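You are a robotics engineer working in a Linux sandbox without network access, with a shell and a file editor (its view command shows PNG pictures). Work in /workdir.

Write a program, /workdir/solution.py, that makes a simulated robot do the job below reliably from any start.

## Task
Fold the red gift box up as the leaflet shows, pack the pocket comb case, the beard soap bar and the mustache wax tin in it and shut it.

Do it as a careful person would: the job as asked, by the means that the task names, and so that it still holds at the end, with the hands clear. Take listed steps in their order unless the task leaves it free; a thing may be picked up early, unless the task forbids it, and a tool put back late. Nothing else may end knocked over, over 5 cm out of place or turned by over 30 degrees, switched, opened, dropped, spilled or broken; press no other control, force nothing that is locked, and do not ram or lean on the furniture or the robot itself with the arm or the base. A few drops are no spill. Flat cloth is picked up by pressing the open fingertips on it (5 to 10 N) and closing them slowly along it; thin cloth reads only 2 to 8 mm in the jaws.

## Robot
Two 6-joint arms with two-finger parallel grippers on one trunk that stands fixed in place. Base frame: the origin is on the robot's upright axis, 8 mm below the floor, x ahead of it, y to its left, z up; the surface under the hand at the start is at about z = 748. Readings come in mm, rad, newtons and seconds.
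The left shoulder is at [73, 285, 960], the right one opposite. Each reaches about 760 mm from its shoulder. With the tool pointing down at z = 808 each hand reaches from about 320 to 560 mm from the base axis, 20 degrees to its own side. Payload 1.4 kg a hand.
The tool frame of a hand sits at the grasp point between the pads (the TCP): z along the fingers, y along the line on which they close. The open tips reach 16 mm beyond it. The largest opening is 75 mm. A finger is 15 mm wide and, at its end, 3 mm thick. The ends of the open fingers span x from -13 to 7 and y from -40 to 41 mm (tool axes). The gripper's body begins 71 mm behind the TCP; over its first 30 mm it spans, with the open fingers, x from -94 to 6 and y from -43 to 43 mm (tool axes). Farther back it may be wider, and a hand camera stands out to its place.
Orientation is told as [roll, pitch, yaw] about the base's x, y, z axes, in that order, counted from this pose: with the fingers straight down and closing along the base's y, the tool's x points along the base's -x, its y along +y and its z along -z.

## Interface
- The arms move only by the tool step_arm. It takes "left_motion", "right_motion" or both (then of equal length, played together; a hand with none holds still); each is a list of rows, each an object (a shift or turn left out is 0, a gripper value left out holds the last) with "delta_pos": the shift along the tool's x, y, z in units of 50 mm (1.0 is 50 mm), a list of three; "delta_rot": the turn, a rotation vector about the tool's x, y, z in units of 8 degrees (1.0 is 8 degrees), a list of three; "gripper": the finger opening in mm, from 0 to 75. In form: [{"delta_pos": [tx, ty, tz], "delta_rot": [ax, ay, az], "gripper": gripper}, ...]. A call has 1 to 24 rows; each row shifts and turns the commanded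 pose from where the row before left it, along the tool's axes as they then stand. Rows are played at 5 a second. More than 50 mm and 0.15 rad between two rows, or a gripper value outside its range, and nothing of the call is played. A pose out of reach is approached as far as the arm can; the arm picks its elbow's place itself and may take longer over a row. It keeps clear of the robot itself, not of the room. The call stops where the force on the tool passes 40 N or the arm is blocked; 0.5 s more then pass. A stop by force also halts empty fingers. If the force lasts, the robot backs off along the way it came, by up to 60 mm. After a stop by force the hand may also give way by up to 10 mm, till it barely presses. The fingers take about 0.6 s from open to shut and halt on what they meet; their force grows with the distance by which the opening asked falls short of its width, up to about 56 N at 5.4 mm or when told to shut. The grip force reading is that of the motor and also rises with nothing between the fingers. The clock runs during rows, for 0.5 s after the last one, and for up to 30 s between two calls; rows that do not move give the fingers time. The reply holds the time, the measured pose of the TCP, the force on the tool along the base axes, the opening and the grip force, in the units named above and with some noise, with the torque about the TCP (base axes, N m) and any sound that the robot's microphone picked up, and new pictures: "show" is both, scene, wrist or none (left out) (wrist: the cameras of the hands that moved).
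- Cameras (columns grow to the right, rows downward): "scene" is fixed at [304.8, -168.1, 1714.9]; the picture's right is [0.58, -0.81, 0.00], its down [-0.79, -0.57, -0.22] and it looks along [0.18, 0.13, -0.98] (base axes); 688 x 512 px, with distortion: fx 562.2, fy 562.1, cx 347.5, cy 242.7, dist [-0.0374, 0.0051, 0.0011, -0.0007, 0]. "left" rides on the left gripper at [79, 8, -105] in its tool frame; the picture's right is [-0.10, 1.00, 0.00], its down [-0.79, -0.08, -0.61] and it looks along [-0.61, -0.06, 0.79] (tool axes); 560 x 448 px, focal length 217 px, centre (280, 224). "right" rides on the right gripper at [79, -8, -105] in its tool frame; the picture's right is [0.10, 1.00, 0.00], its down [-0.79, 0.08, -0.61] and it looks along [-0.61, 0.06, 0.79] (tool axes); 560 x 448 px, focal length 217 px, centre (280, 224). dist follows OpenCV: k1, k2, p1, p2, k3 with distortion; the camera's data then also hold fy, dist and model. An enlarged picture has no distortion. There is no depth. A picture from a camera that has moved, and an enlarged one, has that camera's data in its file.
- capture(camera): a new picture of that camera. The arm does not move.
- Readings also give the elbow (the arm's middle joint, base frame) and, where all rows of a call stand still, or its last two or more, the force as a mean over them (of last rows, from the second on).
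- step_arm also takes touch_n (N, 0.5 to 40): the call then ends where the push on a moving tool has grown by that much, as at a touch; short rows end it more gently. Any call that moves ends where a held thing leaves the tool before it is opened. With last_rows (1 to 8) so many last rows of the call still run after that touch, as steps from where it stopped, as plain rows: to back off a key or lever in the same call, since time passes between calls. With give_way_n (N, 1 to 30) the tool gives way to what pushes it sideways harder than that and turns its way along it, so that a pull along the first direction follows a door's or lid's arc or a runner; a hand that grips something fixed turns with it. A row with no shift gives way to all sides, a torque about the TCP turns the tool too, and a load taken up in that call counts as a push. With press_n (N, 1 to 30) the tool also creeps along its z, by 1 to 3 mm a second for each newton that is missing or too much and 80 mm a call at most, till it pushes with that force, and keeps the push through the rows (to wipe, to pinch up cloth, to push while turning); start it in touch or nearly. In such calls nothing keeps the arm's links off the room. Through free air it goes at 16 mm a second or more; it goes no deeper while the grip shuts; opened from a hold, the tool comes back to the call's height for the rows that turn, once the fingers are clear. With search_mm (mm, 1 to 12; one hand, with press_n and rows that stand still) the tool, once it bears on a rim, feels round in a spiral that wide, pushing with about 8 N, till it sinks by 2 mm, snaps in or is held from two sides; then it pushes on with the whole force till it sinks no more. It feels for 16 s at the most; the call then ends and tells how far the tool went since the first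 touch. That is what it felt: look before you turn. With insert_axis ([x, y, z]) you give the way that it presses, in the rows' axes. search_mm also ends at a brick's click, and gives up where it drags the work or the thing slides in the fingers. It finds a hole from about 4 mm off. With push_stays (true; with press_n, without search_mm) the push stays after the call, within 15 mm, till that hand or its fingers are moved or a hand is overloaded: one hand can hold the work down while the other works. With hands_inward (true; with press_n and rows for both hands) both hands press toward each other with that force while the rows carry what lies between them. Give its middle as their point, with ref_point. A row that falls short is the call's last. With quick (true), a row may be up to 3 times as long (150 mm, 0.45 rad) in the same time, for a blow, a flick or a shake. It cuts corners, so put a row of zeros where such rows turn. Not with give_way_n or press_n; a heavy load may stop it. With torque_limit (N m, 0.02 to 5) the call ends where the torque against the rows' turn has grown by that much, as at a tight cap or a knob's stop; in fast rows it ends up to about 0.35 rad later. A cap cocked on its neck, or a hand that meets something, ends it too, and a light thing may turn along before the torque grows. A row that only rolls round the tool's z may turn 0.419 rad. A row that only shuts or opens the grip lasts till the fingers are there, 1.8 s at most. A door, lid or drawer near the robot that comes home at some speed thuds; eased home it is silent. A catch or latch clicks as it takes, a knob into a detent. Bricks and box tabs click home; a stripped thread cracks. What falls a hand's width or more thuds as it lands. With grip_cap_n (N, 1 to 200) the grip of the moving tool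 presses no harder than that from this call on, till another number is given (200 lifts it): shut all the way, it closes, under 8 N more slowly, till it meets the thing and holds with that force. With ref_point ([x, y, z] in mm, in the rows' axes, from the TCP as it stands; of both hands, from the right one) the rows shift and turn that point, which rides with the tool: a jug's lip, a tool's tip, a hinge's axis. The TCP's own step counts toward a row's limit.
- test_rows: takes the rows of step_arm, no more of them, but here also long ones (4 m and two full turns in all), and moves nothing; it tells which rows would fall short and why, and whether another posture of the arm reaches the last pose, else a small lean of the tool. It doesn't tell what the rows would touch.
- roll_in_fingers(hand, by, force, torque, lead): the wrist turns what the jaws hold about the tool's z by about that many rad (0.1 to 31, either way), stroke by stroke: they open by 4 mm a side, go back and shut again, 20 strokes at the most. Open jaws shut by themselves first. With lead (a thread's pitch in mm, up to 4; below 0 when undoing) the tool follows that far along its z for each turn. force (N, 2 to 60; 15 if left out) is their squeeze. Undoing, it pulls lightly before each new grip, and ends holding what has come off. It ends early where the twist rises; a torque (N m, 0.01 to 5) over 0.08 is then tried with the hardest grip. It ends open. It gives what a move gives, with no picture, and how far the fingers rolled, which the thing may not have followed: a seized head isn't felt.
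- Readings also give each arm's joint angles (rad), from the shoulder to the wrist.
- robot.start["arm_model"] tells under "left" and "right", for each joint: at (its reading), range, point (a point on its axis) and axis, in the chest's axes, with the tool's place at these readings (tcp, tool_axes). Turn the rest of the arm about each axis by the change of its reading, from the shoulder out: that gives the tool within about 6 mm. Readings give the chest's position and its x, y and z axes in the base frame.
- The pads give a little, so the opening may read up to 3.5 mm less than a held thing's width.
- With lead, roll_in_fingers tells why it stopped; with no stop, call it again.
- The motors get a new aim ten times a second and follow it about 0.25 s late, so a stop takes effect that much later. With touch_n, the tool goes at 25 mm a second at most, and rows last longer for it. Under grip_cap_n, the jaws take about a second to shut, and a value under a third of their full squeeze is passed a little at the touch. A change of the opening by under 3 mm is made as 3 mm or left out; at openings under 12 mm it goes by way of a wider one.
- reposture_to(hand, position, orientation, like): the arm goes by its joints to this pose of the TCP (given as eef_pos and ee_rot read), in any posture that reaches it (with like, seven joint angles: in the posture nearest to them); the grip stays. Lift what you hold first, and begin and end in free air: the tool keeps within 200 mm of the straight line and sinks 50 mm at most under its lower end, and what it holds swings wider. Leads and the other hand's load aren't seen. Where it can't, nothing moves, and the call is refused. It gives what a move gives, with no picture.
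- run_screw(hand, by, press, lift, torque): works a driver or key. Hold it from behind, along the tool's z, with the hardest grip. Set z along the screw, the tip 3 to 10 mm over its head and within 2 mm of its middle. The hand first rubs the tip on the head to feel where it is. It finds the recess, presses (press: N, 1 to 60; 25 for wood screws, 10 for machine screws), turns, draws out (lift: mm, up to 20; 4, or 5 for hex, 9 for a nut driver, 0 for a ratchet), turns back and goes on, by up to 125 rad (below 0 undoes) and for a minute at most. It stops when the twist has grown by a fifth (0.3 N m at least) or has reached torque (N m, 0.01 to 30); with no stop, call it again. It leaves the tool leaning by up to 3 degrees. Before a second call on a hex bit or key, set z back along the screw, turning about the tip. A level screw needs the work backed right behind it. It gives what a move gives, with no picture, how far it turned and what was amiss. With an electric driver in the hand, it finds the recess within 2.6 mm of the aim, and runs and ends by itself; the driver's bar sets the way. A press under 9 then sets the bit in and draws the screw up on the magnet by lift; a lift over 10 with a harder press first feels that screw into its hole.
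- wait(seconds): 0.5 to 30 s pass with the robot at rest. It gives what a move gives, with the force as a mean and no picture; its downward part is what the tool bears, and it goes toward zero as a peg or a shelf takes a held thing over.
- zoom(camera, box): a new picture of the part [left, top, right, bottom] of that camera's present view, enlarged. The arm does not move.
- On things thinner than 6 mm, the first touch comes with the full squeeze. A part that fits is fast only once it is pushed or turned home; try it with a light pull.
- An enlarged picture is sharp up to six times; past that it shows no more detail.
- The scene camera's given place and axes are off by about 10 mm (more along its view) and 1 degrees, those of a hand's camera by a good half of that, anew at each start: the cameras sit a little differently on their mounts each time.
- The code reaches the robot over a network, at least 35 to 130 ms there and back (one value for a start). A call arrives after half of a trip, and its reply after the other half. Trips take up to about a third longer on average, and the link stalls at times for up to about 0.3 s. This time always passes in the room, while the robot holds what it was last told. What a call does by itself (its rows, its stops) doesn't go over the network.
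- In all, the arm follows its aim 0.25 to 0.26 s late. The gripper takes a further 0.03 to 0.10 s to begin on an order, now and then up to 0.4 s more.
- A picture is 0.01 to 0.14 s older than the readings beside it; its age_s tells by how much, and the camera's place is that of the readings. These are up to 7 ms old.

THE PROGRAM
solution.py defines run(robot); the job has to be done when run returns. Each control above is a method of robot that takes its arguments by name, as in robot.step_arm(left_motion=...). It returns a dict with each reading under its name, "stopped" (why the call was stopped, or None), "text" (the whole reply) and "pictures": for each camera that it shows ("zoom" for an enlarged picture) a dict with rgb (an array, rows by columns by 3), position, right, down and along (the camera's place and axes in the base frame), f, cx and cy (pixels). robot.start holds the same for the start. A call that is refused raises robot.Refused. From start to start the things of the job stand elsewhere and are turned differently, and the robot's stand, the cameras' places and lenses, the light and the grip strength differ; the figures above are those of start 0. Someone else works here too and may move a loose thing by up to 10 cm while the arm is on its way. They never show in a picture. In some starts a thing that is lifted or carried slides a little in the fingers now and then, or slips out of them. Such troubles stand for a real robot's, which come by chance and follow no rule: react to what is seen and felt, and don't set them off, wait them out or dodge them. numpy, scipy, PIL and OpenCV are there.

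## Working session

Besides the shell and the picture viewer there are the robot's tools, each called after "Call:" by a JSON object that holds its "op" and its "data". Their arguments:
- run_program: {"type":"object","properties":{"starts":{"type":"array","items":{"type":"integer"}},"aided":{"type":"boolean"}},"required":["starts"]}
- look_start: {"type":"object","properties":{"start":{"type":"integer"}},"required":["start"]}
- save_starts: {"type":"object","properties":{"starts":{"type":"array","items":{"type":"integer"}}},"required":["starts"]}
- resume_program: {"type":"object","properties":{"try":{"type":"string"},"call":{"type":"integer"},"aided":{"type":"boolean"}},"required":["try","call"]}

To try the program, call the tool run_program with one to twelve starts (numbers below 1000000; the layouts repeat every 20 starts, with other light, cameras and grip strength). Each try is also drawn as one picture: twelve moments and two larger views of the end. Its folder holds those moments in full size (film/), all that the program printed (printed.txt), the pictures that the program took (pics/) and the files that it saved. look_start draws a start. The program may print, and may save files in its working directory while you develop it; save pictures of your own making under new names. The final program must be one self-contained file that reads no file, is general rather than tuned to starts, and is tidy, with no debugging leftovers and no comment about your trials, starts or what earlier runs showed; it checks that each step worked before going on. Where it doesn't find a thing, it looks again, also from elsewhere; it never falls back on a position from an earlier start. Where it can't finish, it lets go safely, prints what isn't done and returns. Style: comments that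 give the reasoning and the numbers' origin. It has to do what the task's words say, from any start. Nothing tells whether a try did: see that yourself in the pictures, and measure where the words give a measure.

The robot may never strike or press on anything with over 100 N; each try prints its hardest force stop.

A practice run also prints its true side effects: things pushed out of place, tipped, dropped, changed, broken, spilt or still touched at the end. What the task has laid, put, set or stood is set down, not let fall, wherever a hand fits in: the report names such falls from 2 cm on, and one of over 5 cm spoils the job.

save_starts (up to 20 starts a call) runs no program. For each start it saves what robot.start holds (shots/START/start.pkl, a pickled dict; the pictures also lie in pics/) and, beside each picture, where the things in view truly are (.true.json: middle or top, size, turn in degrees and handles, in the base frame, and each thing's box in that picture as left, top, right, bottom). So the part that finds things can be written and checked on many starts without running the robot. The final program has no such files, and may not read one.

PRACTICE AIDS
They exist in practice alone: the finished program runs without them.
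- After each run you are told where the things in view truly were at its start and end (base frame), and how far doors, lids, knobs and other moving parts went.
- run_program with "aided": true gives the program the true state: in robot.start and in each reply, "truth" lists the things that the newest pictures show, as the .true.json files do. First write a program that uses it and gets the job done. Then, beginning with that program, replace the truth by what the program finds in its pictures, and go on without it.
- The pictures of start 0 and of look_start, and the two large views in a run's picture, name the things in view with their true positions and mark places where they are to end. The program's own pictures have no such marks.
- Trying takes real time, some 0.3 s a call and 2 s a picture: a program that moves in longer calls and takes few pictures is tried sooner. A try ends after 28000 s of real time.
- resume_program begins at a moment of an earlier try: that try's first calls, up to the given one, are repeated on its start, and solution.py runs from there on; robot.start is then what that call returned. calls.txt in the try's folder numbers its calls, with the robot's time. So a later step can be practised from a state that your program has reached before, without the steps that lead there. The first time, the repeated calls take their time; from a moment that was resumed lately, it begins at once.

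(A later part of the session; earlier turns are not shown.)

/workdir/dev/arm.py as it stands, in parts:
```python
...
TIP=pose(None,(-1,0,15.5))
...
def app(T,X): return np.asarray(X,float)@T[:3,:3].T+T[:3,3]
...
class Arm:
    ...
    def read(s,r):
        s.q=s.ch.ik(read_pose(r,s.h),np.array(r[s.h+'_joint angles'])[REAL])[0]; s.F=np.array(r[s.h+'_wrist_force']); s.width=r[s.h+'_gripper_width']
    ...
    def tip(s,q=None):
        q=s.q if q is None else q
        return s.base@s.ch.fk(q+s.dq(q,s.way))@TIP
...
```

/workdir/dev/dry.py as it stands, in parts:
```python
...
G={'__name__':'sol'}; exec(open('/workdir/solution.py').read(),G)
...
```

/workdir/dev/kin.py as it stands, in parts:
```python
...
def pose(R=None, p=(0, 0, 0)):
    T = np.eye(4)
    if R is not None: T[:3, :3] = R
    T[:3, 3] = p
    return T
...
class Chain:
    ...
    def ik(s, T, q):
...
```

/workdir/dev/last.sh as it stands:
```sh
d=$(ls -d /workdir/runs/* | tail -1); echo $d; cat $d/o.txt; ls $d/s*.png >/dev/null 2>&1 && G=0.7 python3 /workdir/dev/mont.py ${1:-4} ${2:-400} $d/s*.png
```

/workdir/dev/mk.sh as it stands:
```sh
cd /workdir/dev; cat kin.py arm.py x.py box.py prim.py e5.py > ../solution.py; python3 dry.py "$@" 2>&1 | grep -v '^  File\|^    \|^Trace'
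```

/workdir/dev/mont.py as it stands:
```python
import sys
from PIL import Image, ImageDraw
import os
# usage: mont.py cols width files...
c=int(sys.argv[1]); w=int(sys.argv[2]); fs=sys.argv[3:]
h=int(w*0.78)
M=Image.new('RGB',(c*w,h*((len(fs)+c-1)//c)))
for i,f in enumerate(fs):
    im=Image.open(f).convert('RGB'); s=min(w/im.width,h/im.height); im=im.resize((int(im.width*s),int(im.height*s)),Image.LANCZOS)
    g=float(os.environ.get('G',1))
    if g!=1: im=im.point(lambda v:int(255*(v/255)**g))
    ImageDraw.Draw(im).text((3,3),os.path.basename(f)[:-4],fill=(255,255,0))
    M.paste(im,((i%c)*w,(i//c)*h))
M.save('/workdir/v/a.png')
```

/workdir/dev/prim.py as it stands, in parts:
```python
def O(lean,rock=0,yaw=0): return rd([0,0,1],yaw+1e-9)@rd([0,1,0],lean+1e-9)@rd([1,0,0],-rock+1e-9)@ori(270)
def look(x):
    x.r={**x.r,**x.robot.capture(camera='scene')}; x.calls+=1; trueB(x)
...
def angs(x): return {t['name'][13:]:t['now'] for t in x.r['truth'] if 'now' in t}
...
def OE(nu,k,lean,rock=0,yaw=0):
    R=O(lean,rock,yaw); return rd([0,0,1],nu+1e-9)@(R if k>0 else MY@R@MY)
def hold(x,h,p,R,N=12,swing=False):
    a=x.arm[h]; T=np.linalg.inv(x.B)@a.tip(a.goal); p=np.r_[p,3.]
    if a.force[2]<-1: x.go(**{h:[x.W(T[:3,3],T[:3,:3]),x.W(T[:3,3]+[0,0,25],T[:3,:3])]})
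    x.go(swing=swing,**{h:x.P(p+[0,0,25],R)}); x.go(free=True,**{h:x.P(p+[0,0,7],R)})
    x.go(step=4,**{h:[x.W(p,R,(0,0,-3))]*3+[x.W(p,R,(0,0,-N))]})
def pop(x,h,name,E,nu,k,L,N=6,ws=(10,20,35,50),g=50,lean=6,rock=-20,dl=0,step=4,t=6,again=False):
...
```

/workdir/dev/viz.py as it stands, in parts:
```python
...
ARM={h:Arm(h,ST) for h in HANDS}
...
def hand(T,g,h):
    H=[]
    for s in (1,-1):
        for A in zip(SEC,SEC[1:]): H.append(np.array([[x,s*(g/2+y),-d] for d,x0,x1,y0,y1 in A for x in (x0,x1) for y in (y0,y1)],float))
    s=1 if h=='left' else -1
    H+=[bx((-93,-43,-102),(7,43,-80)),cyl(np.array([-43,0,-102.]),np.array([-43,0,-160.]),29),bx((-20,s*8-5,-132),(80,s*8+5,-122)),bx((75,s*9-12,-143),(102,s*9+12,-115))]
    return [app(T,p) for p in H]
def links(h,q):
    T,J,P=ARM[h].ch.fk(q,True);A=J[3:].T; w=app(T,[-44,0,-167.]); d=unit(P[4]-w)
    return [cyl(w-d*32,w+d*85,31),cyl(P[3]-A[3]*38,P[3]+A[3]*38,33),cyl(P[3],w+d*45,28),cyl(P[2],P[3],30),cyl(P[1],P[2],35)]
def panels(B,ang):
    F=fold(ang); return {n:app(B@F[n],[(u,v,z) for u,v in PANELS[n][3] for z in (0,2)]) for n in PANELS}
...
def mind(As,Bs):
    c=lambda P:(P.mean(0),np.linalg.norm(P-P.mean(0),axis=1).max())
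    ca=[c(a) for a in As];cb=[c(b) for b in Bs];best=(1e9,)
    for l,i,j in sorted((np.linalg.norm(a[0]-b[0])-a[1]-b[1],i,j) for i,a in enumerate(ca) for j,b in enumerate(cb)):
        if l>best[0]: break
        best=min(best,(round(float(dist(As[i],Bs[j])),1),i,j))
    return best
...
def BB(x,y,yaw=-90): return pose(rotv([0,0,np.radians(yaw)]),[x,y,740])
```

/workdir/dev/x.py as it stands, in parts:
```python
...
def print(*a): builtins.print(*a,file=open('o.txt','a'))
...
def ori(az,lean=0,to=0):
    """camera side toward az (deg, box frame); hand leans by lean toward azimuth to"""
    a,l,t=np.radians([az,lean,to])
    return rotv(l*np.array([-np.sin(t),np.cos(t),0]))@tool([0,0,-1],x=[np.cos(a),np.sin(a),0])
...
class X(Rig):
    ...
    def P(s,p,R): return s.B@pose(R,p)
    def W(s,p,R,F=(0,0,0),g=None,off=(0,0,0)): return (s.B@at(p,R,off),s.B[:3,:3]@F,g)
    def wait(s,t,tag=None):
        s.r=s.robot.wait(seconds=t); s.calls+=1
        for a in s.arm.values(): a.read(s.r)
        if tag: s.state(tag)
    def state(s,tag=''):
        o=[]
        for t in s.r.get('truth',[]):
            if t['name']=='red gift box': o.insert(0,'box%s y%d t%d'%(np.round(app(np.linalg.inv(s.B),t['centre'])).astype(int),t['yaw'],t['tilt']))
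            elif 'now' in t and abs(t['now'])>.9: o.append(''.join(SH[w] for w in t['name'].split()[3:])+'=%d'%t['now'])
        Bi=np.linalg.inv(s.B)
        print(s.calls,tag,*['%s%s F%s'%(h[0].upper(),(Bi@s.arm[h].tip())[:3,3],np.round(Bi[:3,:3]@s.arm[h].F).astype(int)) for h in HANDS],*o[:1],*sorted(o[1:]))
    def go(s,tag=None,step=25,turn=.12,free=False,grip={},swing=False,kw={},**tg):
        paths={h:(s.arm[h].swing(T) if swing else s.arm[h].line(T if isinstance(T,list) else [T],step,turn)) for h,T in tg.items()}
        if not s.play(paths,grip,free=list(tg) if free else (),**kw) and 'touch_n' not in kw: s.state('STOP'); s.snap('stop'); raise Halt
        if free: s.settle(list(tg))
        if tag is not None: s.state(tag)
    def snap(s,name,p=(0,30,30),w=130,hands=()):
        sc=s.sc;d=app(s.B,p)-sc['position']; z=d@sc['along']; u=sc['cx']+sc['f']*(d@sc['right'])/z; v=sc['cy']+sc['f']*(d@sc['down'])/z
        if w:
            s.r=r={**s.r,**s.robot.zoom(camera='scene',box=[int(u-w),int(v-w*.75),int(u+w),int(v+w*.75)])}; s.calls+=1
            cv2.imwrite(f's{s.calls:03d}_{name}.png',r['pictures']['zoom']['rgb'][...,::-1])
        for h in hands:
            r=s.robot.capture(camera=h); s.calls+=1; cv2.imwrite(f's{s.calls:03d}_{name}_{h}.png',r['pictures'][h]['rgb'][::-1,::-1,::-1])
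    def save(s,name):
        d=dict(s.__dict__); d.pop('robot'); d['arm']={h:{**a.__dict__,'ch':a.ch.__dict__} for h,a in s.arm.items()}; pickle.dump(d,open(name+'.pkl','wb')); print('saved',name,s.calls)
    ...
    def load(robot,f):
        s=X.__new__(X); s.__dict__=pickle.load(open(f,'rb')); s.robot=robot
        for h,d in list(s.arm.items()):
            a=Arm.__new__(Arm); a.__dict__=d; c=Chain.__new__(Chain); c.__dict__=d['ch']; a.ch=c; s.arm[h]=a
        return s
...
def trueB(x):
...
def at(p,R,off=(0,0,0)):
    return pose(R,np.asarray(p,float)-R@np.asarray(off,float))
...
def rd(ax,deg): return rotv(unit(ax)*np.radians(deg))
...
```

View /workdir/v/a.png

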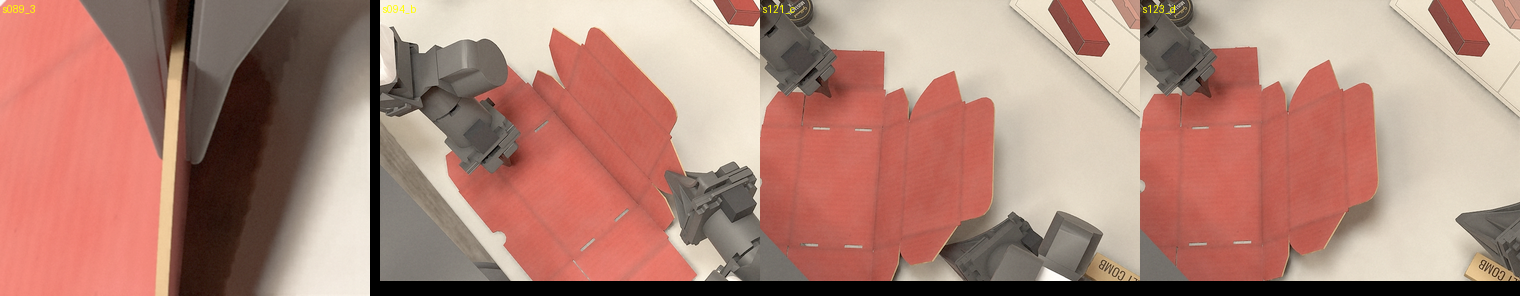

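```bash
cd /workdir/dev
python3 - <<'EOF'
s=open('prim.py').read()
s=s.replace("def hold(x,h,p,R,N=12,swing=False):","def hold(x,h,p,R,N=12,swing=False,g=0):").replace("x.go(swing=swing,**","x.go(swing=swing,grip={h:g},**")
open('prim.py','w').write(s)
EOF
cat > e5.py <<'EOF'
def run(robot):
    x=X.load(robot,'/workdir/runs/032_start2/d.pkl'); P=x.P; W=x.W; a=x.arm['right']
    def A(t,u=None,D=0):
        x.ang={'back':max(0,t-10),'right wing':25,'lid':8}; c,s=np.cos(np.radians(t)),np.sin(np.radians(t))
        R=O(np.interp(t,[3,25,60,100,170],[58,78,75,55,50]),-5)
        return W([u or np.interp(t,[28,90],[80,72]),56+128*c,128*s],R,(0,0,-D),0,(3,0,0))
    hold(x,'left',(-178,0),ori(180,30,180),16,g=70); S=dict(show='both')
    for t in (50,70,90,108,125,145,168):
        x.go('t%d'%t,step=15,right=[A(t-10),A(t)],kw=S)
    x.wait(10); x.snap('c',hands=['left']); x.state('held')
    x.go('rel',step=15,right=[A(t) for t in (150,135,120,105,90,78)]+[A(78,180)])
    x.snap('d'); x.state(); x.save('e')
EOF
sh mk.sh | grep 'WARN\|rror\|Unre' | sort | uniq | head
```

```text
(no output)
```

Call:
{"op": "resume_program", "data": {"try": "runs/032_start2", "call": 114, "aided": true}}

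```text
start 2: the program ran to its end; ended at 201 s after 21 calls; force stops 0; side effects: gift box left inner is still touched; picture: runs/033_start2/film.png
truly, at the start (base frame, mm): red gift box middle [294.0, -11.0, 740.0], turned -96.0 degrees; pocket comb case middle [451.0, -274.0, 747.0], turned 103.0 degrees; red gift box inside top [298.0, -12.0, 741.0], turned -96.0 degrees; beard soap bar middle [376.0, -442.0, 749.0], turned -41.0 degrees; mustache wax tin middle [416.0, 338.0, 748.0], turned 178.0 degrees; red gift box front wall middle [210.0, -2.0, 740.0], turned to 0.0 degrees (shut 90.0, open 0.0); red gift box left outer wall middle [306.0, 106.0, 740.0], turned to -0.0 degrees (shut 90.0, open 0.0); red gift box left front ear middle [223.0, 107.0, 740.0], turned to -0.0 degrees (shut 90.0, open 0.0); red gift box left wall top middle [310.0, 137.0, 740.0], turned to 0.0 degrees (shut 90.0, open 0.0); red gift box right wall top middle [279.0, -159.0, 740.0], turned to 0.0 degrees (shut 90.0, open 0.0); red gift box right inner wall middle [276.0, -190.0, 740.0], turned to 0.0 degrees (shut 90.0, open 0.0); red gift box back wall middle [379.0, -20.0, 740.0], turned to -0.0 degrees (shut 90.0, open 0.0); red gift box right outer wall middle [282.0, -128.0, 740.0], turned to -0.0 degrees (shut 90.0, open 0.0); red gift box left back ear middle [389.0, 90.0, 740.0], turned to 0.0 degrees (shut 90.0, open 0.0); red gift box left inner wall middle [313.0, 167.0, 740.0], turned to 0.0 degrees (shut 90.0, open 0.0); red gift box right back ear middle [366.0, -130.0, 740.0], turned to 0.0 degrees (shut 90.0, open 0.0)
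truly, at the end (base frame, mm): red gift box middle [385.0, -2.0, 740.0], turned -91.0 degrees; pocket comb case middle [451.0, -274.0, 747.0], turned 103.0 degrees; red gift box inside top [389.0, -2.0, 741.0], turned -91.0 degrees; beard soap bar middle [376.0, -442.0, 749.0], turned -41.0 degrees; mustache wax tin middle [416.0, 338.0, 748.0], turned 178.0 degrees; red gift box left inner wall middle [387.0, 178.0, 740.0], turned to 0.3 degrees (shut 90.0, open 0.0); red gift box left wall top middle [387.0, 147.0, 740.0], turned to -0.3 degrees (shut 90.0, open 0.0); red gift box left outer wall middle [386.0, 116.0, 740.0], turned to -0.0 degrees (shut 90.0, open 0.0); red gift box left back ear middle [443.0, 108.0, 768.0], turned to -1.2 degrees (shut 90.0, open 0.0); red gift box right lid wing middle [412.0, -101.0, 847.0], turned to 26.6 degrees (shut 90.0, open 0.0); red gift box left front ear middle [303.0, 110.0, 741.0], turned to 1.3 degrees (shut 90.0, open 0.0); red gift box right back ear middle [441.0, -113.0, 768.0], turned to -1.2 degrees (shut 90.0, open 0.0); red gift box left lid wing middle [423.0, 100.0, 851.0], turned to -0.7 degrees (shut 90.0, open 0.0); red gift box right inner wall middle [384.0, -181.0, 741.0], turned to 0.3 degrees (shut 90.0, open 0.0); red gift box right wall top middle [384.0, -150.0, 740.0], turned to 0.2 degrees (shut 90.0, open 0.0); red gift box right outer wall middle [384.0, -119.0, 740.0], turned to -0.0 degrees (shut 90.0, open 0.0)
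truly, parts that move: red gift box front wall turns from 90 (shut) to 0 (open) degrees: 0 at the start, 0 to 2.2 on the way, 1 at the end; red gift box left outer wall turns from 90 (shut) to 0 (open) degrees: -0 at the start, -0 to 1.9 on the way, -0 at the end; red gift box left front ear turns from 90 (shut) to 0 (open) degrees: -0 at the start, -0 to 1.5 on the way, 1.3 at the end; red gift box left wall top turns from 90 (shut) to 0 (open) degrees: 0 at the start, -0.3 to 0.9 on the way, -0.3 at the end; red gift box right wall top turns from 90 (shut) to 0 (open) degrees: 0 at the start, 0 to 0.2 on the way, 0.2 at the end; red gift box right inner wall turns from 90 (shut) to 0 (open) degrees: 0 at the start, -0.1 to 0.3 on the way, 0.3 at the end; red gift box back wall turns from 90 (shut) to 0 (open) degrees: -0 at the start, -0 to 87.8 on the way, 87.8 at the end; red gift box right outer wall turns from 90 (shut) to 0 (open) degrees: -0 at the start, -0 to 0.1 on the way, -0 at the end
```

```bash
sh /workdir/dev/last.sh 4 380
```

```text
/workdir/runs/033_start2
123 t50 L[-181.9   -2.1    3.3] F[ 0  1 21] R[ 79.2 142.   94.5] F[ 1  3 -2] box[1 1 4] y-91 t2 Lfe=1 Low=1 Rlg=26 bw=48 l=2
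124 t70 L[-181.9   -2.1    3.2] F[-2  2 20] R[ 77.  104.4 118.5] F[1 3 0] box[1 1 6] y-91 t2 Lfe=1 Low=1 Rlg=26 bw=68 l=5
125 t90 L[-181.9   -2.1    3.2] F[-2  2 21] R[ 74.7  64.1 127.3] F[1 3 0] box[1 1 8] y-91 t3 Lfe=1 Low=1 Rlg=26 bw=87 l=5
126 t108 L[-181.9   -2.1    3.2] F[-2  2 21] R[ 72.6  23.1 121.1] F[0 2 0] box[1 1 2] y-91 t0 Lbe=-1 Lfe=1 Rlg=26 l=5
127 t125 L[-181.9   -2.1    3.2] F[ 0  1 20] R[ 71.4  -9.8 105.2] F[-1  2  0] box[1 1 1] y-91 t0 Lbe=-1 Lfe=1 Rlg=26 l=5
128 t145 L[-181.8   -2.1    3.3] F[-2  1 22] R[ 70.9 -40.1  76.8] F[2 1 2] box[1 1 1] y-91 t0 Lbe=-1 Rbe=-1 Rlg=26 l=10
129 t168 L[-181.9   -2.1    3.2] F[ 0  1 22] R[ 70.5 -61.   31.8] F[0 1 2] box[1 1 1] y-91 t0 Lbe=-6 Rlg=26 fw=1 l=41
132 held L[-181.9   -2.1    3.2] F[-1  1 21] R[ 70.5 -61.   31.8] F[1 0 2] box[1 1 1] y-91 t0 Lbe=-7 Rlg=26 fw=1 l=41
134 rel L[-181.9   -2.1    3.3] F[-1  2 20] R[176.7  84.8 125.8] F[-1 -2  1] box[1 1 1] y-91 t0 Lbe=-1 Lfe=1 Rbe=-1 Rlg=26
135  L[-181.9   -2.1    3.3] F[-1  2 20] R[176.7  84.8 125.8] F[-1 -2  1] box[1 1 1] y-91 t0 Lbe=-1 Lfe=1 Rbe=-1 Rlg=26
saved e 135
```

View /workdir/v/a.png

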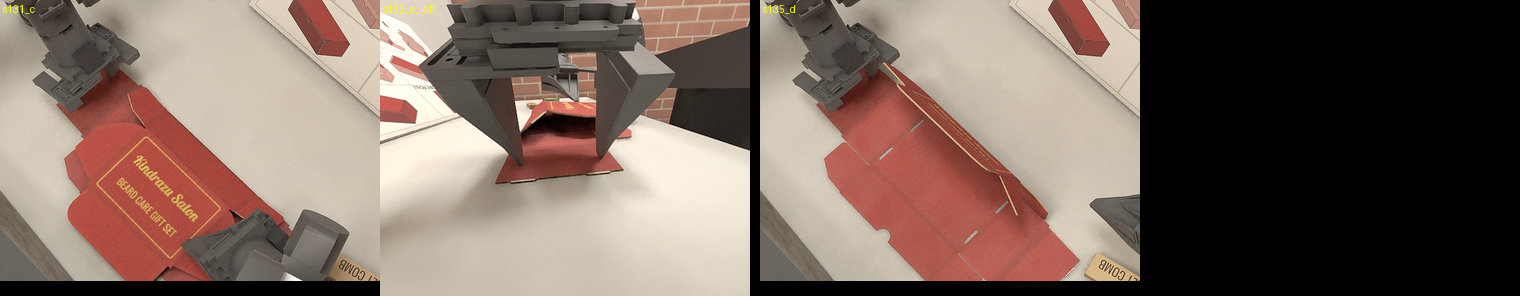

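```bash
cd /workdir/dev
cat > e5.py <<'EOF'
def run(robot):
    x=X.load(robot,'/workdir/runs/032_start2/d.pkl'); P=x.P; W=x.W; a=x.arm['right']
    def A(t,u=None,T=0):
        x.ang={'back':max(0,t-4),'right wing':25,'lid':5}; c,s=np.cos(np.radians(t)),np.sin(np.radians(t))
        R=O(np.interp(t,[3,25,60,100,170],[58,78,75,55,50]),-5)
        return W([u or np.interp(t,[28,90],[80,72]),56+128*c,128*s],R,T*np.array([0,c-s,s+c]),0,(3,0,0))
    RI=ori(180,40,180)
    hold(x,'left',(-182,0),RI,16,g=70); S=dict(show='both')
    x.go('t',step=15,right=[A(t,T=np.interp(t,[60,140],[0,1.])) for t in (40,50,60,70,80,90,100,110,120,130,140,151)])
    x.wait(10); x.snap('c',hands=['left']); x.state('held')
    x.go('rel',step=15,right=[A(t) for t in (135,120,105,90,78)]+[A(78,180)],kw=S)
    x.ang={'back':88,'right wing':25}
    x.go(swing=True,right=P([150,-90,80],ori(0,20,0)))
    x.go(left=[W([-182,0,3],RI),W([-182,0,25],RI),W([-182,-5,35],ori(215,35,225))])
    hold(x,'left',(-20,10),ori(205,35,225),16); look(x); x.state('hold'); x.save('a')
    pop(x,'right','front wall',(50,-113.4),270,-1,57.4,N=8,ws=(10,20,40)); x.state('p1')
    pop(x,'right','front wall',(50,-113.4),270,-1,57.4,N=5,ws=(20,40,58),again=True); x.ang['front']=55; x.state('p2'); x.snap('f')
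    x.ang['front']=30
    x.go(left=[W([-20,10,3],ori(205,35,225)),W([-20,10,35],ori(205,35,225)),W([-182,-5,35],ori(215,35,225))])
    hold(x,'left',(-182,0),RI,16,g=70); look(x); x.save('b')
    def Fw(t,f=0,d=0):
        x.ang['front']=t; c,s=np.cos(np.radians(t)),np.sin(np.radians(t)); R=OE(270,-1,20,-20)
        l=np.radians(max(t,70)); 
        return W([50,-56-57.4*c+9*np.cos(l)-4*np.sin(l)-d,57.4*s-9*np.sin(l)-4*np.cos(l)],R,(0,f*s,f*c),0)
    x.go('near',right=[Fw(30,0,25),Fw(30,0,10)],free=True,grip=dict(right=0))
    for t in (60,90,120,150):
        x.go('f%d'%t,step=8,right=[Fw(t-20,2),Fw(t-10,2),Fw(t,2)],kw=S)
    x.wait(10); x.snap('c',hands=['left']); x.state('held')
    x.go('rel',step=10,right=[Fw(t) for t in (135,120,105,90,75)]+[W([80,-90,100],OE(270,-1,20,-20))],kw=S)
    x.snap('d'); x.save('c')
EOF
sh mk.sh
```

```text
t rows 24 joint (15, 'r5') gap (230.6, 2, 0) body 48 low 25 l0:left inner=1 r0:lid=0 r4:right wing=0
held rows 24 joint (15, 'r5') gap (230.6, 2, 0) body 48 low 25 l0:left inner=1 r0:lid=0 r4:right wing=0
rel rows 22 joint (22, 'r5') gap (230.6, 2, 0) body 76 low 25 l0:left inner=1
hold rows 9 joint (55, 'l3') gap (80.6, 8, 6) body 92 low 42
   WARN rows 5 joint (40, 'r3') gap (6.8, 9, 6) body 56 low 42
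   WARN rows 2 joint (43, 'r3') gap (4.3, 8, 7) body 52 low 42
   WARN rows 7 joint (43, 'r3') gap (1.3, 8, 6) body 52 low 42
   WARN rows 4 joint (44, 'r3') gap (1.5, 9, 7) body 56 low 42
   WARN rows 3 joint (44, 'r3') gap (0.5, 9, 6) body 62 low 42
   WARN rows 6 joint (46, 'r3') gap (0.5, 8, 5) body 69 low 42
   WARN rows 6 joint (43, 'r3') gap (0.5, 8, 5) body 50 low 42
p1 rows 6 joint (43, 'r3') gap (0.5, 8, 5) body 50 low 42
   WARN rows 1 joint (43, 'r3') gap (4.3, 8, 7) body 52 low 42
   WARN rows 7 joint (43, 'r3') gap (1.3, 8, 6) body 52 low 42
   WARN rows 6 joint (44, 'r3') gap (0.5, 9, 6) body 57 low 42
   WARN rows 6 joint (46, 'r3') gap (0.5, 8, 5) body 69 low 42
   WARN rows 5 joint (49, 'r3') gap (0.2, 8, 5) body 86 low 42
   WARN rows 5 joint (43, 'r3') gap (0.5, 9, 6) body 50 low 42
p2 rows 5 joint (43, 'r3') gap (0.5, 9, 6) body 50 low 42 r4:front=4
   WARN rows 15 joint (34, 'l3') gap (7.3, 9, 6) body 50 low 42
   WARN rows 4 joint (28, 'r3') gap (158.6, 6, 8) body 6 low 25
near rows 4 joint (28, 'r3') gap (158.6, 6, 8) body 6 low 25 l0:left inner=1
f60 rows 7 joint (31, 'r3') gap (155.3, 6, 6) body 37 low 25 l0:left inner=1 r4:front=1
f90 rows 6 joint (35, 'r3') gap (154.2, 6, 6) body 70 low 25 l0:left inner=1 r4:front=2
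f120 rows 6 joint (39, 'r3') gap (151.9, 6, 2) body 94 low 25 l0:left inner=1 r4:front=2
f150 rows 6 joint (43, 'r3') gap (150.2, 6, 3) body 112 low 25 l0:left inner=1 r4:front=3
held rows 6 joint (43, 'r3') gap (150.2, 6, 3) body 112 low 25 l0:left inner=1 r4:front=3
rel rows 17 joint (35, 'r3') gap (151.3, 6, 2) body 70 low 25 l0:left inner=1
```

```bash
cd /workdir/dev; cat > srch.py <<'EOF'
from viz import *
exec(open('/workdir/dev/prim.py').read())
import itertools,multiprocessing as mp
B0=BB(385,0)
def parts(h,T,g,B=B0):
    a=ARM[h]; T=B@T; q,e=a.ch.ik(T@np.linalg.inv(TIP),a.ch.q0*[1,1,1,1,1,0])
    m=np.degrees(np.minimum(q-a.ch.lim[:,0],a.ch.lim[:,1]-q)); P=hand(T,g,h)+links(h,q); V=np.vstack(P[:-2])
    return P,dict(jm=m.min() if e<1 else -9,body=np.hypot(np.maximum(V[:,0]-130,0),np.maximum(V[:,2]-830,0)).min()-42,low=min(p[:,2].min() for p in P[6:])-B[2,3])
def ev(h,Ts,g,others,angs_,skip=(),k0=0):
    o=dict(jm=999,body=999,low=999,gap=999,card=999);w=''
    for T in Ts:
        P,d=parts(h,T,g)
        for k in d: o[k]=min(o[k],d[k])
        if o['jm']<5 or o['low']<5: return -99,o,''
        for Q in others: o['gap']=min(o['gap'],mind(P,Q)[0])
        for an in angs_:
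            pn={n:p for n,p in panels(B0,an).items() if n not in skip and p[:,2].max()>B0[2,3]+5}
            m=mind(P[k0:3]+P[3+k0:],list(pn.values()))
            if m[0]<o['card']: o['card']=m[0]; w=f'{m[1]}:{list(pn)[m[2]]}'
    return min(o['jm']*2,o['body'],o['low'],o['gap'],o['card']*1.5),o,w
def best(f,cands,n=6):
    cands=list(cands)
    with mp.Pool() as p: R=p.starmap(f,cands)
    for c,r in sorted(zip(cands,R),key=lambda t:-t[1][0])[:n]: print(c,{k:int(v) for k,v in r[1].items()},r[2])
EOF
cat > r1.py <<'EOF'
from srch import *
print(mp.cpu_count())
oth=[parts('right',at([66,v,z],OE(270,-1,6,-25,-4),(6,25,0)),50)[0] for v,z in ((-113,0),(-85,45))]
an=[{'back':92,'lid':3,'front':t} for t in (30,58)]
def f(u,v,az,lean,g): return ev('left',[pose(ori(az,lean,az),[u,v,3])],g,oth,an)
for u in (-20,-35): best(f,itertools.product([u],(-10,5,20),(180,195,210,225),(38,44),(50,)),3)
EOF
time python3 r1.py
```

```text
2
(-20, -10, 225, 44, 50) {'jm': 40, 'body': 78, 'low': 14, 'gap': 1, 'card': 4} 6:front
(-20, 5, 210, 44, 50) {'jm': 45, 'body': 127, 'low': 14, 'gap': 7, 'card': 0} 2:lid
(-20, 5, 210, 38, 50) {'jm': 51, 'body': 131, 'low': 30, 'gap': 3, 'card': 0} 2:lid
(-35, -10, 195, 44, 50) {'jm': 45, 'body': 135, 'low': 14, 'gap': 13, 'card': 5} 12:tuck
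(-35, -10, 225, 38, 50) {'jm': 43, 'body': 81, 'low': 30, 'gap': 7, 'card': 5} 2:lid
(-35, -10, 225, 44, 50) {'jm': 37, 'body': 78, 'low': 14, 'gap': 3, 'card': 3} 6:front
real	0m2.494s
user	0m4.539s
sys	0m0.066s
```

```bash
cd /workdir/dev; cat > e5.py <<'EOF'
def run(robot):
    x=X.load(robot,'/workdir/runs/032_start2/d.pkl'); P=x.P; W=x.W; a=x.arm['right']; S=dict(show='both')
    def A(t,u=None,T=0):
        x.ang.update({'back':max(30,t-4),'right wing':25,'lid':5}); c,s=np.cos(np.radians(t)),np.sin(np.radians(t))
        R=O(np.interp(t,[3,25,60,100,170],[58,78,75,55,50]),-5)
        return W([u or np.interp(t,[28,90],[80,72]),56+128*c,128*s],R,T*np.array([0,c-s,s+c]),0,(3,0,0))
    x.ang={}
    x.go(right=A(28,180)); x.go(swing=True,right=P([150,-90,80],ori(0,20,0)))
    RL=ori(180,40,180)
    hold(x,'left',(-15,22),RL,16); look(x); x.state('hold')
    pop(x,'right','front wall',(45,-113.4),270,-1,57.4,N=8,ws=(10,20,40)); x.state('p1')
    pop(x,'right','front wall',(45,-113.4),270,-1,57.4,N=5,ws=(20,40,55),again=True); x.ang['front']=55; x.state('p2'); x.snap('f')
    x.ang['front']=30
    x.go(right=P([80,-100,90],OE(270,-1,6,-20)))
    RI=ori(180,40,180)
    hold(x,'left',(-182,0),RI,16,g=70); look(x); x.save('a')
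    x.go(swing=True,right=A(28,180)[0],grip=dict(right=0)); x.go(right=A(27))
    x.go('t',step=15,right=[A(t,T=np.interp(t,[60,140],[0,1.])) for t in (40,50,60,70,80,90,100,110,120,130,140,151)])
    x.wait(10); x.snap('c',hands=['left']); x.state('held')
    x.go('rel',step=15,right=[A(t) for t in (135,120,105,90,78)]+[A(78,180)],kw=S)
    x.ang={'back':88,'right wing':25}
    x.go(swing=True,right=P([150,-90,80],ori(0,20,0)))
    look(x); x.save('b')
    def Fw(t,f=0,d=0):
        x.ang['front']=t; c,s=np.cos(np.radians(t)),np.sin(np.radians(t)); R=OE(270,-1,15,-20)
        l=np.radians(max(t,70)); 
        return W([45,-56-57.4*c+9*np.cos(l)-4*np.sin(l)-d,57.4*s-9*np.sin(l)-4*np.cos(l)],R,(0,f*s,f*c),0)
    x.go('near',right=[P([60,-130,50],OE(270,-1,15,-20)),Fw(30,0,20),Fw(30,0,10)],free=True,grip=dict(right=0))
    for t in (60,90,120,150):
        x.go('f%d'%t,step=8,right=[Fw(t-20,2),Fw(t-10,2),Fw(t,2)],kw=S)
    x.wait(10); x.snap('c',hands=['left']); x.state('held')
    x.go('rel',step=10,right=[Fw(t) for t in (135,120,105,90,75)]+[W([80,-90,100],OE(270,-1,15,-20))],kw=S)
    x.snap('d'); x.save('c')
EOF
sh mk.sh | grep 'WARN\|rror\|Unre' | sort | uniq | head
```

```text
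   WARN rows 4 joint (50, 'r3') gap (6.8, 8, 6) body 86 low 25
   WARN rows 6 joint (44, 'r3') gap (14.2, 8, 7) body 50 low 25
   WARN rows 6 joint (47, 'r3') gap (14.2, 8, 7) body 69 low 25
```

```bash
cd /workdir/dev; sed -i 's/(-15,22)/(-20,28)/; s/(45,-113.4)/(50,-113.4)/g' e5.py; sh mk.sh | grep 'WARN\|rror\|Unre' | sort | uniq | head
```

```text
   WARN rows 4 joint (49, 'r3') gap (13.9, 8, 6) body 86 low 25
```

Call:
{"op": "resume_program", "data": {"try": "runs/032_start2", "call": 114, "aided": true}}

```text
start 2: the program crashed; ended at 229 s after 42 calls; force stops 0; side effects: gift box left inner is still touched; picture: runs/034_start2/film.png
truly, at the start (base frame, mm): red gift box middle [294.0, -11.0, 740.0], turned -96.0 degrees; pocket comb case middle [451.0, -274.0, 747.0], turned 103.0 degrees; red gift box inside top [298.0, -12.0, 741.0], turned -96.0 degrees; beard soap bar middle [376.0, -442.0, 749.0], turned -41.0 degrees; mustache wax tin middle [416.0, 338.0, 748.0], turned 178.0 degrees; red gift box front wall middle [210.0, -2.0, 740.0], turned to 0.0 degrees (shut 90.0, open 0.0); red gift box left outer wall middle [306.0, 106.0, 740.0], turned to -0.0 degrees (shut 90.0, open 0.0); red gift box left front ear middle [223.0, 107.0, 740.0], turned to -0.0 degrees (shut 90.0, open 0.0); red gift box left wall top middle [310.0, 137.0, 740.0], turned to 0.0 degrees (shut 90.0, open 0.0); red gift box right wall top middle [279.0, -159.0, 740.0], turned to 0.0 degrees (shut 90.0, open 0.0); red gift box right inner wall middle [276.0, -190.0, 740.0], turned to 0.0 degrees (shut 90.0, open 0.0); red gift box back wall middle [379.0, -20.0, 740.0], turned to -0.0 degrees (shut 90.0, open 0.0); red gift box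 right outer wall middle [282.0, -128.0, 740.0], turned to -0.0 degrees (shut 90.0, open 0.0); red gift box left back ear middle [389.0, 90.0, 740.0], turned to 0.0 degrees (shut 90.0, open 0.0); red gift box left inner wall middle [313.0, 167.0, 740.0], turned to 0.0 degrees (shut 90.0, open 0.0); red gift box right back ear middle [366.0, -130.0, 740.0], turned to 0.0 degrees (shut 90.0, open 0.0)
truly, at the end (base frame, mm): red gift box middle [392.0, -3.0, 740.0], turned -87.0 degrees; pocket comb case middle [451.0, -274.0, 747.0], turned 103.0 degrees; red gift box inside top [396.0, -3.0, 741.0], turned -87.0 degrees; beard soap bar middle [376.0, -442.0, 749.0], turned -41.0 degrees; red gift box left inner wall middle [384.0, 177.0, 740.0], turned to 0.0 degrees (shut 90.0, open 0.0); red gift box left wall top middle [385.0, 146.0, 740.0], turned to -0.0 degrees (shut 90.0, open 0.0); red gift box left outer wall middle [386.0, 114.0, 740.0], turned to -0.0 degrees (shut 90.0, open 0.0); red gift box right front ear middle [313.0, -117.0, 740.0], turned to 0.0 degrees (shut 90.0, open 0.0); red gift box left back ear middle [467.0, 111.0, 754.0], turned to 0.0 degrees (shut 90.0, open 0.0); red gift box left front ear middle [303.0, 104.0, 741.0], turned to 1.0 degrees (shut 90.0, open 0.0); red gift box front wall middle [307.0, -7.0, 740.0], turned to 0.0 degrees (shut 90.0, open 0.0); red gift box right outer wall middle [397.0, -120.0, 740.0], turned to 0.0 degrees (shut 90.0, open 0.0); red gift box right wall top middle [398.0, -152.0, 740.0], turned to -0.0 degrees (shut 90.0, open 0.0); red gift box right inner wall middle [400.0, -182.0, 740.0], turned to 0.0 degrees (shut 90.0, open 0.0); red gift box left lid wing middle [544.0, 106.0, 795.0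], turned to 0.1 degrees (shut 90.0, open 0.0); red gift box back wall middle [473.0, 1.0, 754.0], turned to 28.7 degrees (shut 90.0, open 0.0)
truly, parts that move: red gift box front wall turns from 90 (shut) to 0 (open) degrees: 0 at the start, 0 to 5.1 on the way, 0 at the end; red gift box left outer wall turns from 90 (shut) to 0 (open) degrees: -0 at the start, -0 to -0 on the way, -0 at the end; red gift box left front ear turns from 90 (shut) to 0 (open) degrees: -0 at the start, -0 to 1.1 on the way, 1 at the end; red gift box left wall top turns from 90 (shut) to 0 (open) degrees: 0 at the start, 0 to 0 on the way, -0 at the end; red gift box right wall top turns from 90 (shut) to 0 (open) degrees: 0 at the start, 0 to 0 on the way, -0 at the end; red gift box right inner wall turns from 90 (shut) to 0 (open) degrees: 0 at the start, 0 to 0 on the way, 0 at the end; red gift box back wall turns from 90 (shut) to 0 (open) degrees: -0 at the start, -0 to 29.1 on the way, 28.7 at the end; red gift box right outer wall turns from 90 (shut) to 0 (open) degrees: -0 at the start, -0 to -0 on the way, 0 at the end
Traceback (most recent call last):
  File "solution.py", line 294, in run
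    x.go(swing=True,right=A(28,180)[0],grip=dict(right=0)); x.go(right=A(27))
    ~~~~^^^^^^^^^^^^^^^^^^^^^^^^^^^^^^^^^^^^^^^^^^^^^^^^^^
  File "solution.py", line 179, in go
    paths={h:(s.arm[h].swing(T) if swing else s.arm[h].line(T if isinstance(T,list) else [T],step,turn)) for h,T in tg.items()}
              ~~~~~~~~~~~~~~^^^
  File "solution.py", line 107, in swing
    q=s.solve(T,s.ch.q0*[1,1,1,1,1,0]); n=1
  File "solution.py", line 91, in solve
    if e>1: raise Unreachable(f'{s.h} {e:.1f} {np.round(qt,2)} {np.round(T[:3,3])}')
            ^^^^^^^^^^^^^^^^^^^^^^^^^^^^^^^^^^^^^^^^^^^^^^^^^^^^^^^^^^^^^^^^^^^^^^^^
<run_path>.Unreachable: right 13.6 [-0.1  1.8  0.1  1.6  0.2 -0.2] [ 572. -175.  799.]
```

```bash
sh /workdir/dev/last.sh 3 380
```

```text
/workdir/runs/034_start2
125 hold L[-23.9  25.6   2.6] F[-2 -1 19] R[151.5 -89.4  80.2] F[-1  1  0] box[0 0 1] y-91 t0 Lfe=1 bw=29 fw=1
front wall 8 | [-7.   1.2] 1 [-10.6   6.6] 5 [-37.8  24.2] -0 [-44.9  37.2] -0 [ 9.5 23.5] -0
137 p1 L[-25.3  28.9   2.8] F[-2  1 18] R[ 44.2 -98.6  28. ] F[0 1 1] box[1 6 1] y-87 t0 Lfe=1 bw=28
front wall 5 | [-2.8  0.8] -0 [-30.9  24. ] -0 [-31.9  36.3] -0 [-34.9  44.1] -0 [ 8.1 24.9] -0
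148 p2 L[-25.1  28.9   2.8] F[-2 -1 18] R[ 43.  -97.2  29.7] F[ 0 -1  2] box[1 6 1] y-87 t0 Lfe=1 bw=28
saved a 156
```

View /workdir/v/a.png

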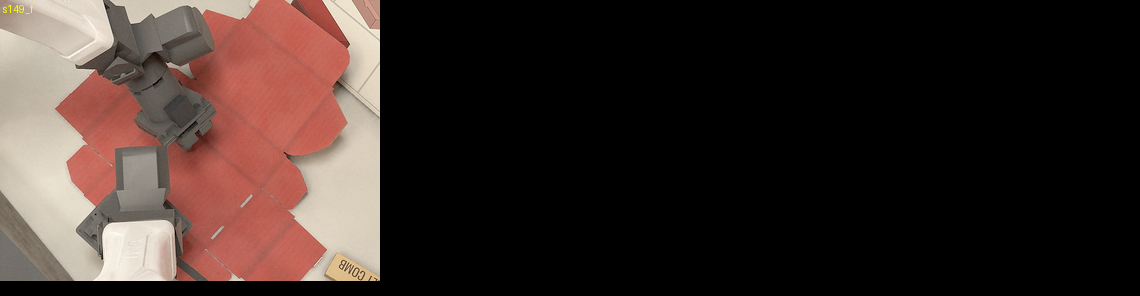

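```bash
cd /workdir/dev; cat > e5.py <<'EOF'
def run(robot):
    x=X.load(robot,'/workdir/runs/032_start2/d.pkl'); P=x.P; W=x.W; a=x.arm['right']; S=dict(show='both')
    x.ang={'back':30}
    x.go(right=P([180,165,60],O(78,-5))); x.go(swing=True,right=P([150,-90,80],ori(0,20,0)))
    RL=ori(180,42,180); hp=[-28,22,3]; H=22
    hold(x,'left',hp[:2],RL,H,g=44); look(x); x.state('hold'); x.save('a')
    HT=x.arm['left'].tip(x.arm['left'].goal)
    h='right'; nu=270; k=-1; L=57.4; Z=rd([0,0,1],nu); E=np.array([45,-113.4,0])
    for N,lean,rock,g in [(6,6,-20,50),(8,6,-20,50),(8,4,-10,60),(10,6,-20,50),(4,6,-20,50)]:
      for i in range(3):
        off=(6,-k*g/2,0); R=OE(nu,k,lean,rock,-4); D=3; o=[]; Bi=np.linalg.inv(x.B@pose(Z,E))
        Q=lambda u,z,F=(0,0,0),R=R:x.W(E+Z@[u,0,z],R,Z@F,g,off)
        HF=lambda n:(HT,x.B[:3,:3]@Z@[n*.7,0,-H],None)
        def note(): o.extend([app(Bi@a.tip(),off)[::2],'%.0f'%angs(x).get('front wall',-9)])
        x.go(free=True,kw=dict(show='wrist'),right=[Q(10,25),Q(4,6)])
        x.go(step=4,right=[Q(3,0,(0,0,-D))]*2+[Q(0,0,(-4-.6*D,0,-D))]*2+[Q(0,0,(-N,0,-D))],left=[HF(0)]*3+[HF(4)]*3+[HF(N)]); note()
        pts=[Q(0,0,(-N,0,0))]
        for w in (5,10,14,17):
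            c,s=np.cos(np.radians(w)),np.sin(np.radians(w))
            x.go(step=4,right=pts+[Q(L*c-L,L*s,(-N*c,0,-N*s))]); note(); pts=[]
        x.go(right=[Q(0,10),Q(10,12)],left=HF(0)); trueB(x)
        print(N,lean,rock,'|',*o,x.B[:2,3])
    x.state()
EOF
sh mk.sh | grep 'WARN\|rror\|Unre' | sort | uniq | head
```

```text
   WARN rows 1 joint (57, 'r3') gap (5.8, 6, 6) body 61 low 20
   WARN rows 2 joint (56, 'r3') gap (12.2, 6, 6) body 54 low 20
   WARN rows 2 joint (57, 'r3') gap (6.7, 6, 6) body 60 low 20
   WARN rows 2 joint (57, 'r3') gap (7.7, 6, 6) body 59 low 20
   WARN rows 3 joint (50, 'r3') gap (12.2, 6, 6) body 54 low 20
   WARN rows 3 joint (56, 'r3') gap (8.5, 6, 6) body 58 low 20
   WARN rows 4 joint (54, 'l5') gap (8.4, 6, 6) body 49 low 20
   WARN rows 7 joint (54, 'l5') gap (8.9, 6, 6) body 55 low 20
```

Call:
{"op": "resume_program", "data": {"try": "runs/032_start2", "call": 114, "aided": true}}

```text
start 2: the program ran to its end; ended at 336 s after 155 calls; force stops 0; side effects: gift box is still touched; picture: runs/035_start2/film.png
truly, at the start (base frame, mm): red gift box middle [294.0, -11.0, 740.0], turned -96.0 degrees; pocket comb case middle [451.0, -274.0, 747.0], turned 103.0 degrees; red gift box inside top [298.0, -12.0, 741.0], turned -96.0 degrees; beard soap bar middle [376.0, -442.0, 749.0], turned -41.0 degrees; mustache wax tin middle [416.0, 338.0, 748.0], turned 178.0 degrees; red gift box front wall middle [210.0, -2.0, 740.0], turned to 0.0 degrees (shut 90.0, open 0.0); red gift box left outer wall middle [306.0, 106.0, 740.0], turned to -0.0 degrees (shut 90.0, open 0.0); red gift box left front ear middle [223.0, 107.0, 740.0], turned to -0.0 degrees (shut 90.0, open 0.0); red gift box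 left wall top middle [310.0, 137.0, 740.0], turned to 0.0 degrees (shut 90.0, open 0.0); red gift box right wall top middle [279.0, -159.0, 740.0], turned to 0.0 degrees (shut 90.0, open 0.0); red gift box right inner wall middle [276.0, -190.0, 740.0], turned to 0.0 degrees (shut 90.0, open 0.0); red gift box back wall middle [379.0, -20.0, 740.0], turned to -0.0 degrees (shut 90.0, open 0.0); red gift box right outer wall middle [282.0, -128.0, 740.0], turned to -0.0 degrees (shut 90.0, open 0.0); red gift box left back ear middle [389.0, 90.0, 740.0], turned to 0.0 degrees (shut 90.0, open 0.0); red gift box left inner wall middle [313.0, 167.0, 740.0], turned to 0.0 degrees (shut 90.0, open 0.0); red gift box right back ear middle [366.0, -130.0, 740.0], turned to 0.0 degrees (shut 90.0, open 0.0)
truly, at the end (base frame, mm): red gift box middle [389.0, -2.0, 740.0], turned -89.0 degrees; pocket comb case middle [451.0, -274.0, 747.0], turned 103.0 degrees; red gift box inside top [393.0, -2.0, 741.0], turned -89.0 degrees; beard soap bar middle [376.0, -442.0, 749.0], turned -41.0 degrees; red gift box front wall middle [304.0, -3.0, 741.0], turned to 0.8 degrees (shut 90.0, open 0.0); red gift box right front ear middle [308.0, -114.0, 741.0], turned to 0.0 degrees (shut 90.0, open 0.0); red gift box back wall middle [470.0, 0.0, 754.0], turned to 28.9 degrees (shut 90.0, open 0.0); red gift box left outer wall middle [387.0, 116.0, 740.0], turned to 0.1 degrees (shut 90.0, open 0.0); red gift box left back ear middle [467.0, 110.0, 754.0], turned to 0.0 degrees (shut 90.0, open 0.0); red gift box left wall top middle [386.0, 147.0, 740.0], turned to -0.0 degrees (shut 90.0, open 0.0); red gift box right outer wall middle [391.0, -119.0, 740.0], turned to 0.0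 degrees (shut 90.0, open 0.0); red gift box left front ear middle [303.0, 107.0, 741.0], turned to 1.0 degrees (shut 90.0, open 0.0); red gift box left inner wall middle [385.0, 178.0, 740.0], turned to 0.0 degrees (shut 90.0, open 0.0); red gift box lid middle [544.0, 1.0, 794.0], turned to -0.6 degrees (shut 90.0, open 0.0); red gift box right wall top middle [392.0, -151.0, 740.0], turned to -0.0 degrees (shut 90.0, open 0.0); red gift box left lid wing middle [543.0, 103.0, 795.0], turned to 0.1 degrees (shut 90.0, open 0.0)
truly, parts that move: red gift box front wall turns from 90 (shut) to 0 (open) degrees: 0 at the start, 0 to 12.2 on the way, 0.8 at the end; red gift box left outer wall turns from 90 (shut) to 0 (open) degrees: -0 at the start, -0 to 0.1 on the way, 0.1 at the end; red gift box left front ear turns from 90 (shut) to 0 (open) degrees: -0 at the start, -0 to 1.1 on the way, 1 at the end; red gift box left wall top turns from 90 (shut) to 0 (open) degrees: 0 at the start, 0 to 0 on the way, -0 at the end; red gift box right wall top turns from 90 (shut) to 0 (open) degrees: 0 at the start, 0 to 0 on the way, -0 at the end; red gift box right inner wall turns from 90 (shut) to 0 (open) degrees: 0 at the start, 0 to 0 on the way, 0 at the end; red gift box back wall turns from 90 (shut) to 0 (open) degrees: -0 at the start, -0 to 29.1 on the way, 28.9 at the end; red gift box right outer wall turns from 90 (shut) to 0 (open) degrees: -0 at the start, -0 to -0 on the way, 0 at the end
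```

```bash
sh /workdir/dev/last.sh 3 380
```

```text
/workdir/runs/035_start2
125 hold L[-35.3  16.1   1. ] F[-1  0 25] R[151.1 -90.3  80.2] F[0 0 0] box[0 0 1] y-91 t0 Lfe=1 bw=29 fw=1
saved a 125
6 6 -20 | [-3.5  0.9] 1 [-4.6  2.1] 1 [-4.5  7.6] 7 [-4.5 10.5] 10 [-4.9 12. ] 11 [384.9  -1.4]
6 6 -20 | [-4.1  1.1] 0 [-5.4  2.5] 1 [-5.9  7.4] 5 [-32.   20.9] 0 [-35.2  22.4] 0 [385.7  -1.4]
6 6 -20 | [-3.  1.] 0 [-4.2  3.6] 2 [-4.2  7.6] 6 [-30.1  18.8] 0 [-36.1  24.3] 0 [385.7  -1.4]
8 6 -20 | [-4.1  1.1] -0 [-5.   1.7] 0 [-5.2  6.4] 5 [-5.1 10.1] 8 [-39.9  23.5] -0 [385.9  -1.4]
8 6 -20 | [-4.2  1.2] 0 [-4.6  1.7] 0 [-4.8  6.6] 5 [-5.  10.5] 8 [-39.6  23.2] -0 [385.9  -1.6]
8 6 -20 | [-4.5  1.4] 0 [-5.2  3.1] 1 [-5.4  8.2] 6 [-37.4  21.3] -0 [-42.3  24.5] -0 [385.9  -1.8]
8 4 -10 | [-4.1  1.2] 0 [-4.7  3.3] 2 [-5.   6.9] 5 [-5.3 10.2] 9 [-21.8  15. ] -0 [386.1  -1.6]
8 4 -10 | [-3.8  1.1] -0 [-4.5  2. ] 0 [-4.6  6.9] 5 [-4.9  9.4] 8 [-22.8  15.2] 0 [386.7  -1.8]
8 4 -10 | [-4.2  1. ] 0 [-4.5  1.6] 0 [-4.7  7.1] 6 [-4.8  8.7] 7 [-20.7  14.5] -0 [386.7  -1.6]
10 6 -20 | [-6.1  1.3] 0 [-6.4  2. ] 0 [-6.2  6.3] 4 [-6.6  9.3] 8 [-6.4 11.6] 10 [387.9  -1.6]
10 6 -20 | [-4.1  1.2] 0 [-4.9  2.2] 0 [-5.   5.3] 4 [-5.2  9.7] 8 [-5.4 11.2] 9 [387.9  -1.6]
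10 6 -20 | [-4.5  1.2] -0 [-5.3  1.8] 0 [-5.3  5.8] 4 [-5.3  9.2] 7 [-5.8 11.2] 9 [387.9  -1.6]
4 6 -20 | [-2.1  0.7] -0 [-2.7  2.6] 1 [-21.2  14.2] 1 [-26.6  19.1] 1 [-27.   22.6] 1 [388.1  -1.8]
4 6 -20 | [-1.8  0.7] 1 [-3.2  2.3] 2 [-3.4  7.8] 7 [-3.5 11.4] 11 [-3.7 13.4] 12 [388.1  -1.8]
4 6 -20 | [-2.5  0.7] -0 [-2.8  3. ] 2 [-21.5  16. ] 1 [-26.   20.2] 1 [-26.3  21.8] 1 [388.9  -1.8]
269  L[-34.5  14.4   0.8] F[-1  0 24] R[ 38.3 -95.3  16.2] F[0 2 0] box[0 0 1] y-89 t0 Lfe=1 bw=28
```

```bash
cd /workdir/dev; cat > e5.py <<'EOF'
def run(robot):
    x=X.load(robot,'/workdir/runs/035_start2/a.pkl'); P=x.P; W=x.W; a=x.arm['right']; S=dict(show='both')
    H=22
    HT=x.arm['left'].tip(x.arm['left'].goal)
    h='right'; nu=270; k=-1; L=57.4; Z=rd([0,0,1],nu); E=np.array([50,-113.4,0])
    for N,lean,rock,g in [(10,6,-20,50),(8,6,-20,50),(12,6,-20,50),(6,6,-20,50)]:
      for i in range(3):
        off=(6,-k*g/2,0); R=OE(nu,k,lean,rock,-4); D=4; o=[]; Bi=np.linalg.inv(x.B@pose(Z,E))
        Q=lambda u,z,F=(0,0,0),R=R:x.W(E+Z@[u,0,z],R,Z@F,g,off)
        HF=lambda n:(HT,x.B[:3,:3]@Z@[n*.7,0,-H],None)
        def note(): o.extend([app(Bi@a.tip(),off)[::2],'%.1f'%angs(x).get('front wall',-9)])
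        x.go(free=True,kw=dict(show='wrist'),right=[Q(10,25),Q(4,6)])
        x.go(step=4,right=[Q(3,0,(0,0,-D))]*2+[Q(0,0,(-4-.6*D,0,-D))]*2+[Q(0,0,(-N,0,-D))],left=[HF(0)]*3+[HF(4)]*3+[HF(N)]); note()
        pts=[]
        for w in (8,18,28,36):
            c,s=np.cos(np.radians(w)),np.sin(np.radians(w)); pts.append(Q(L*c-L,L*s,(-N*c,0,-N*s*.8)))
        x.go(step=11,right=pts); note(); x.wait(2); note()
        x.go(right=[Q(-5,25),Q(10,22),Q(10,50),Q(-10,50),Q(-6,1,(0,0,-6))],left=HF(0)); trueB(x); x.wait(30); x.go(right=Q(-6,20))
        print(N,lean,rock,'|',*o,x.B[:2,3])
    x.state()
EOF
sh mk.sh | grep 'rror\|Unre' | sort | uniq | head
```

```text
(no output)
```

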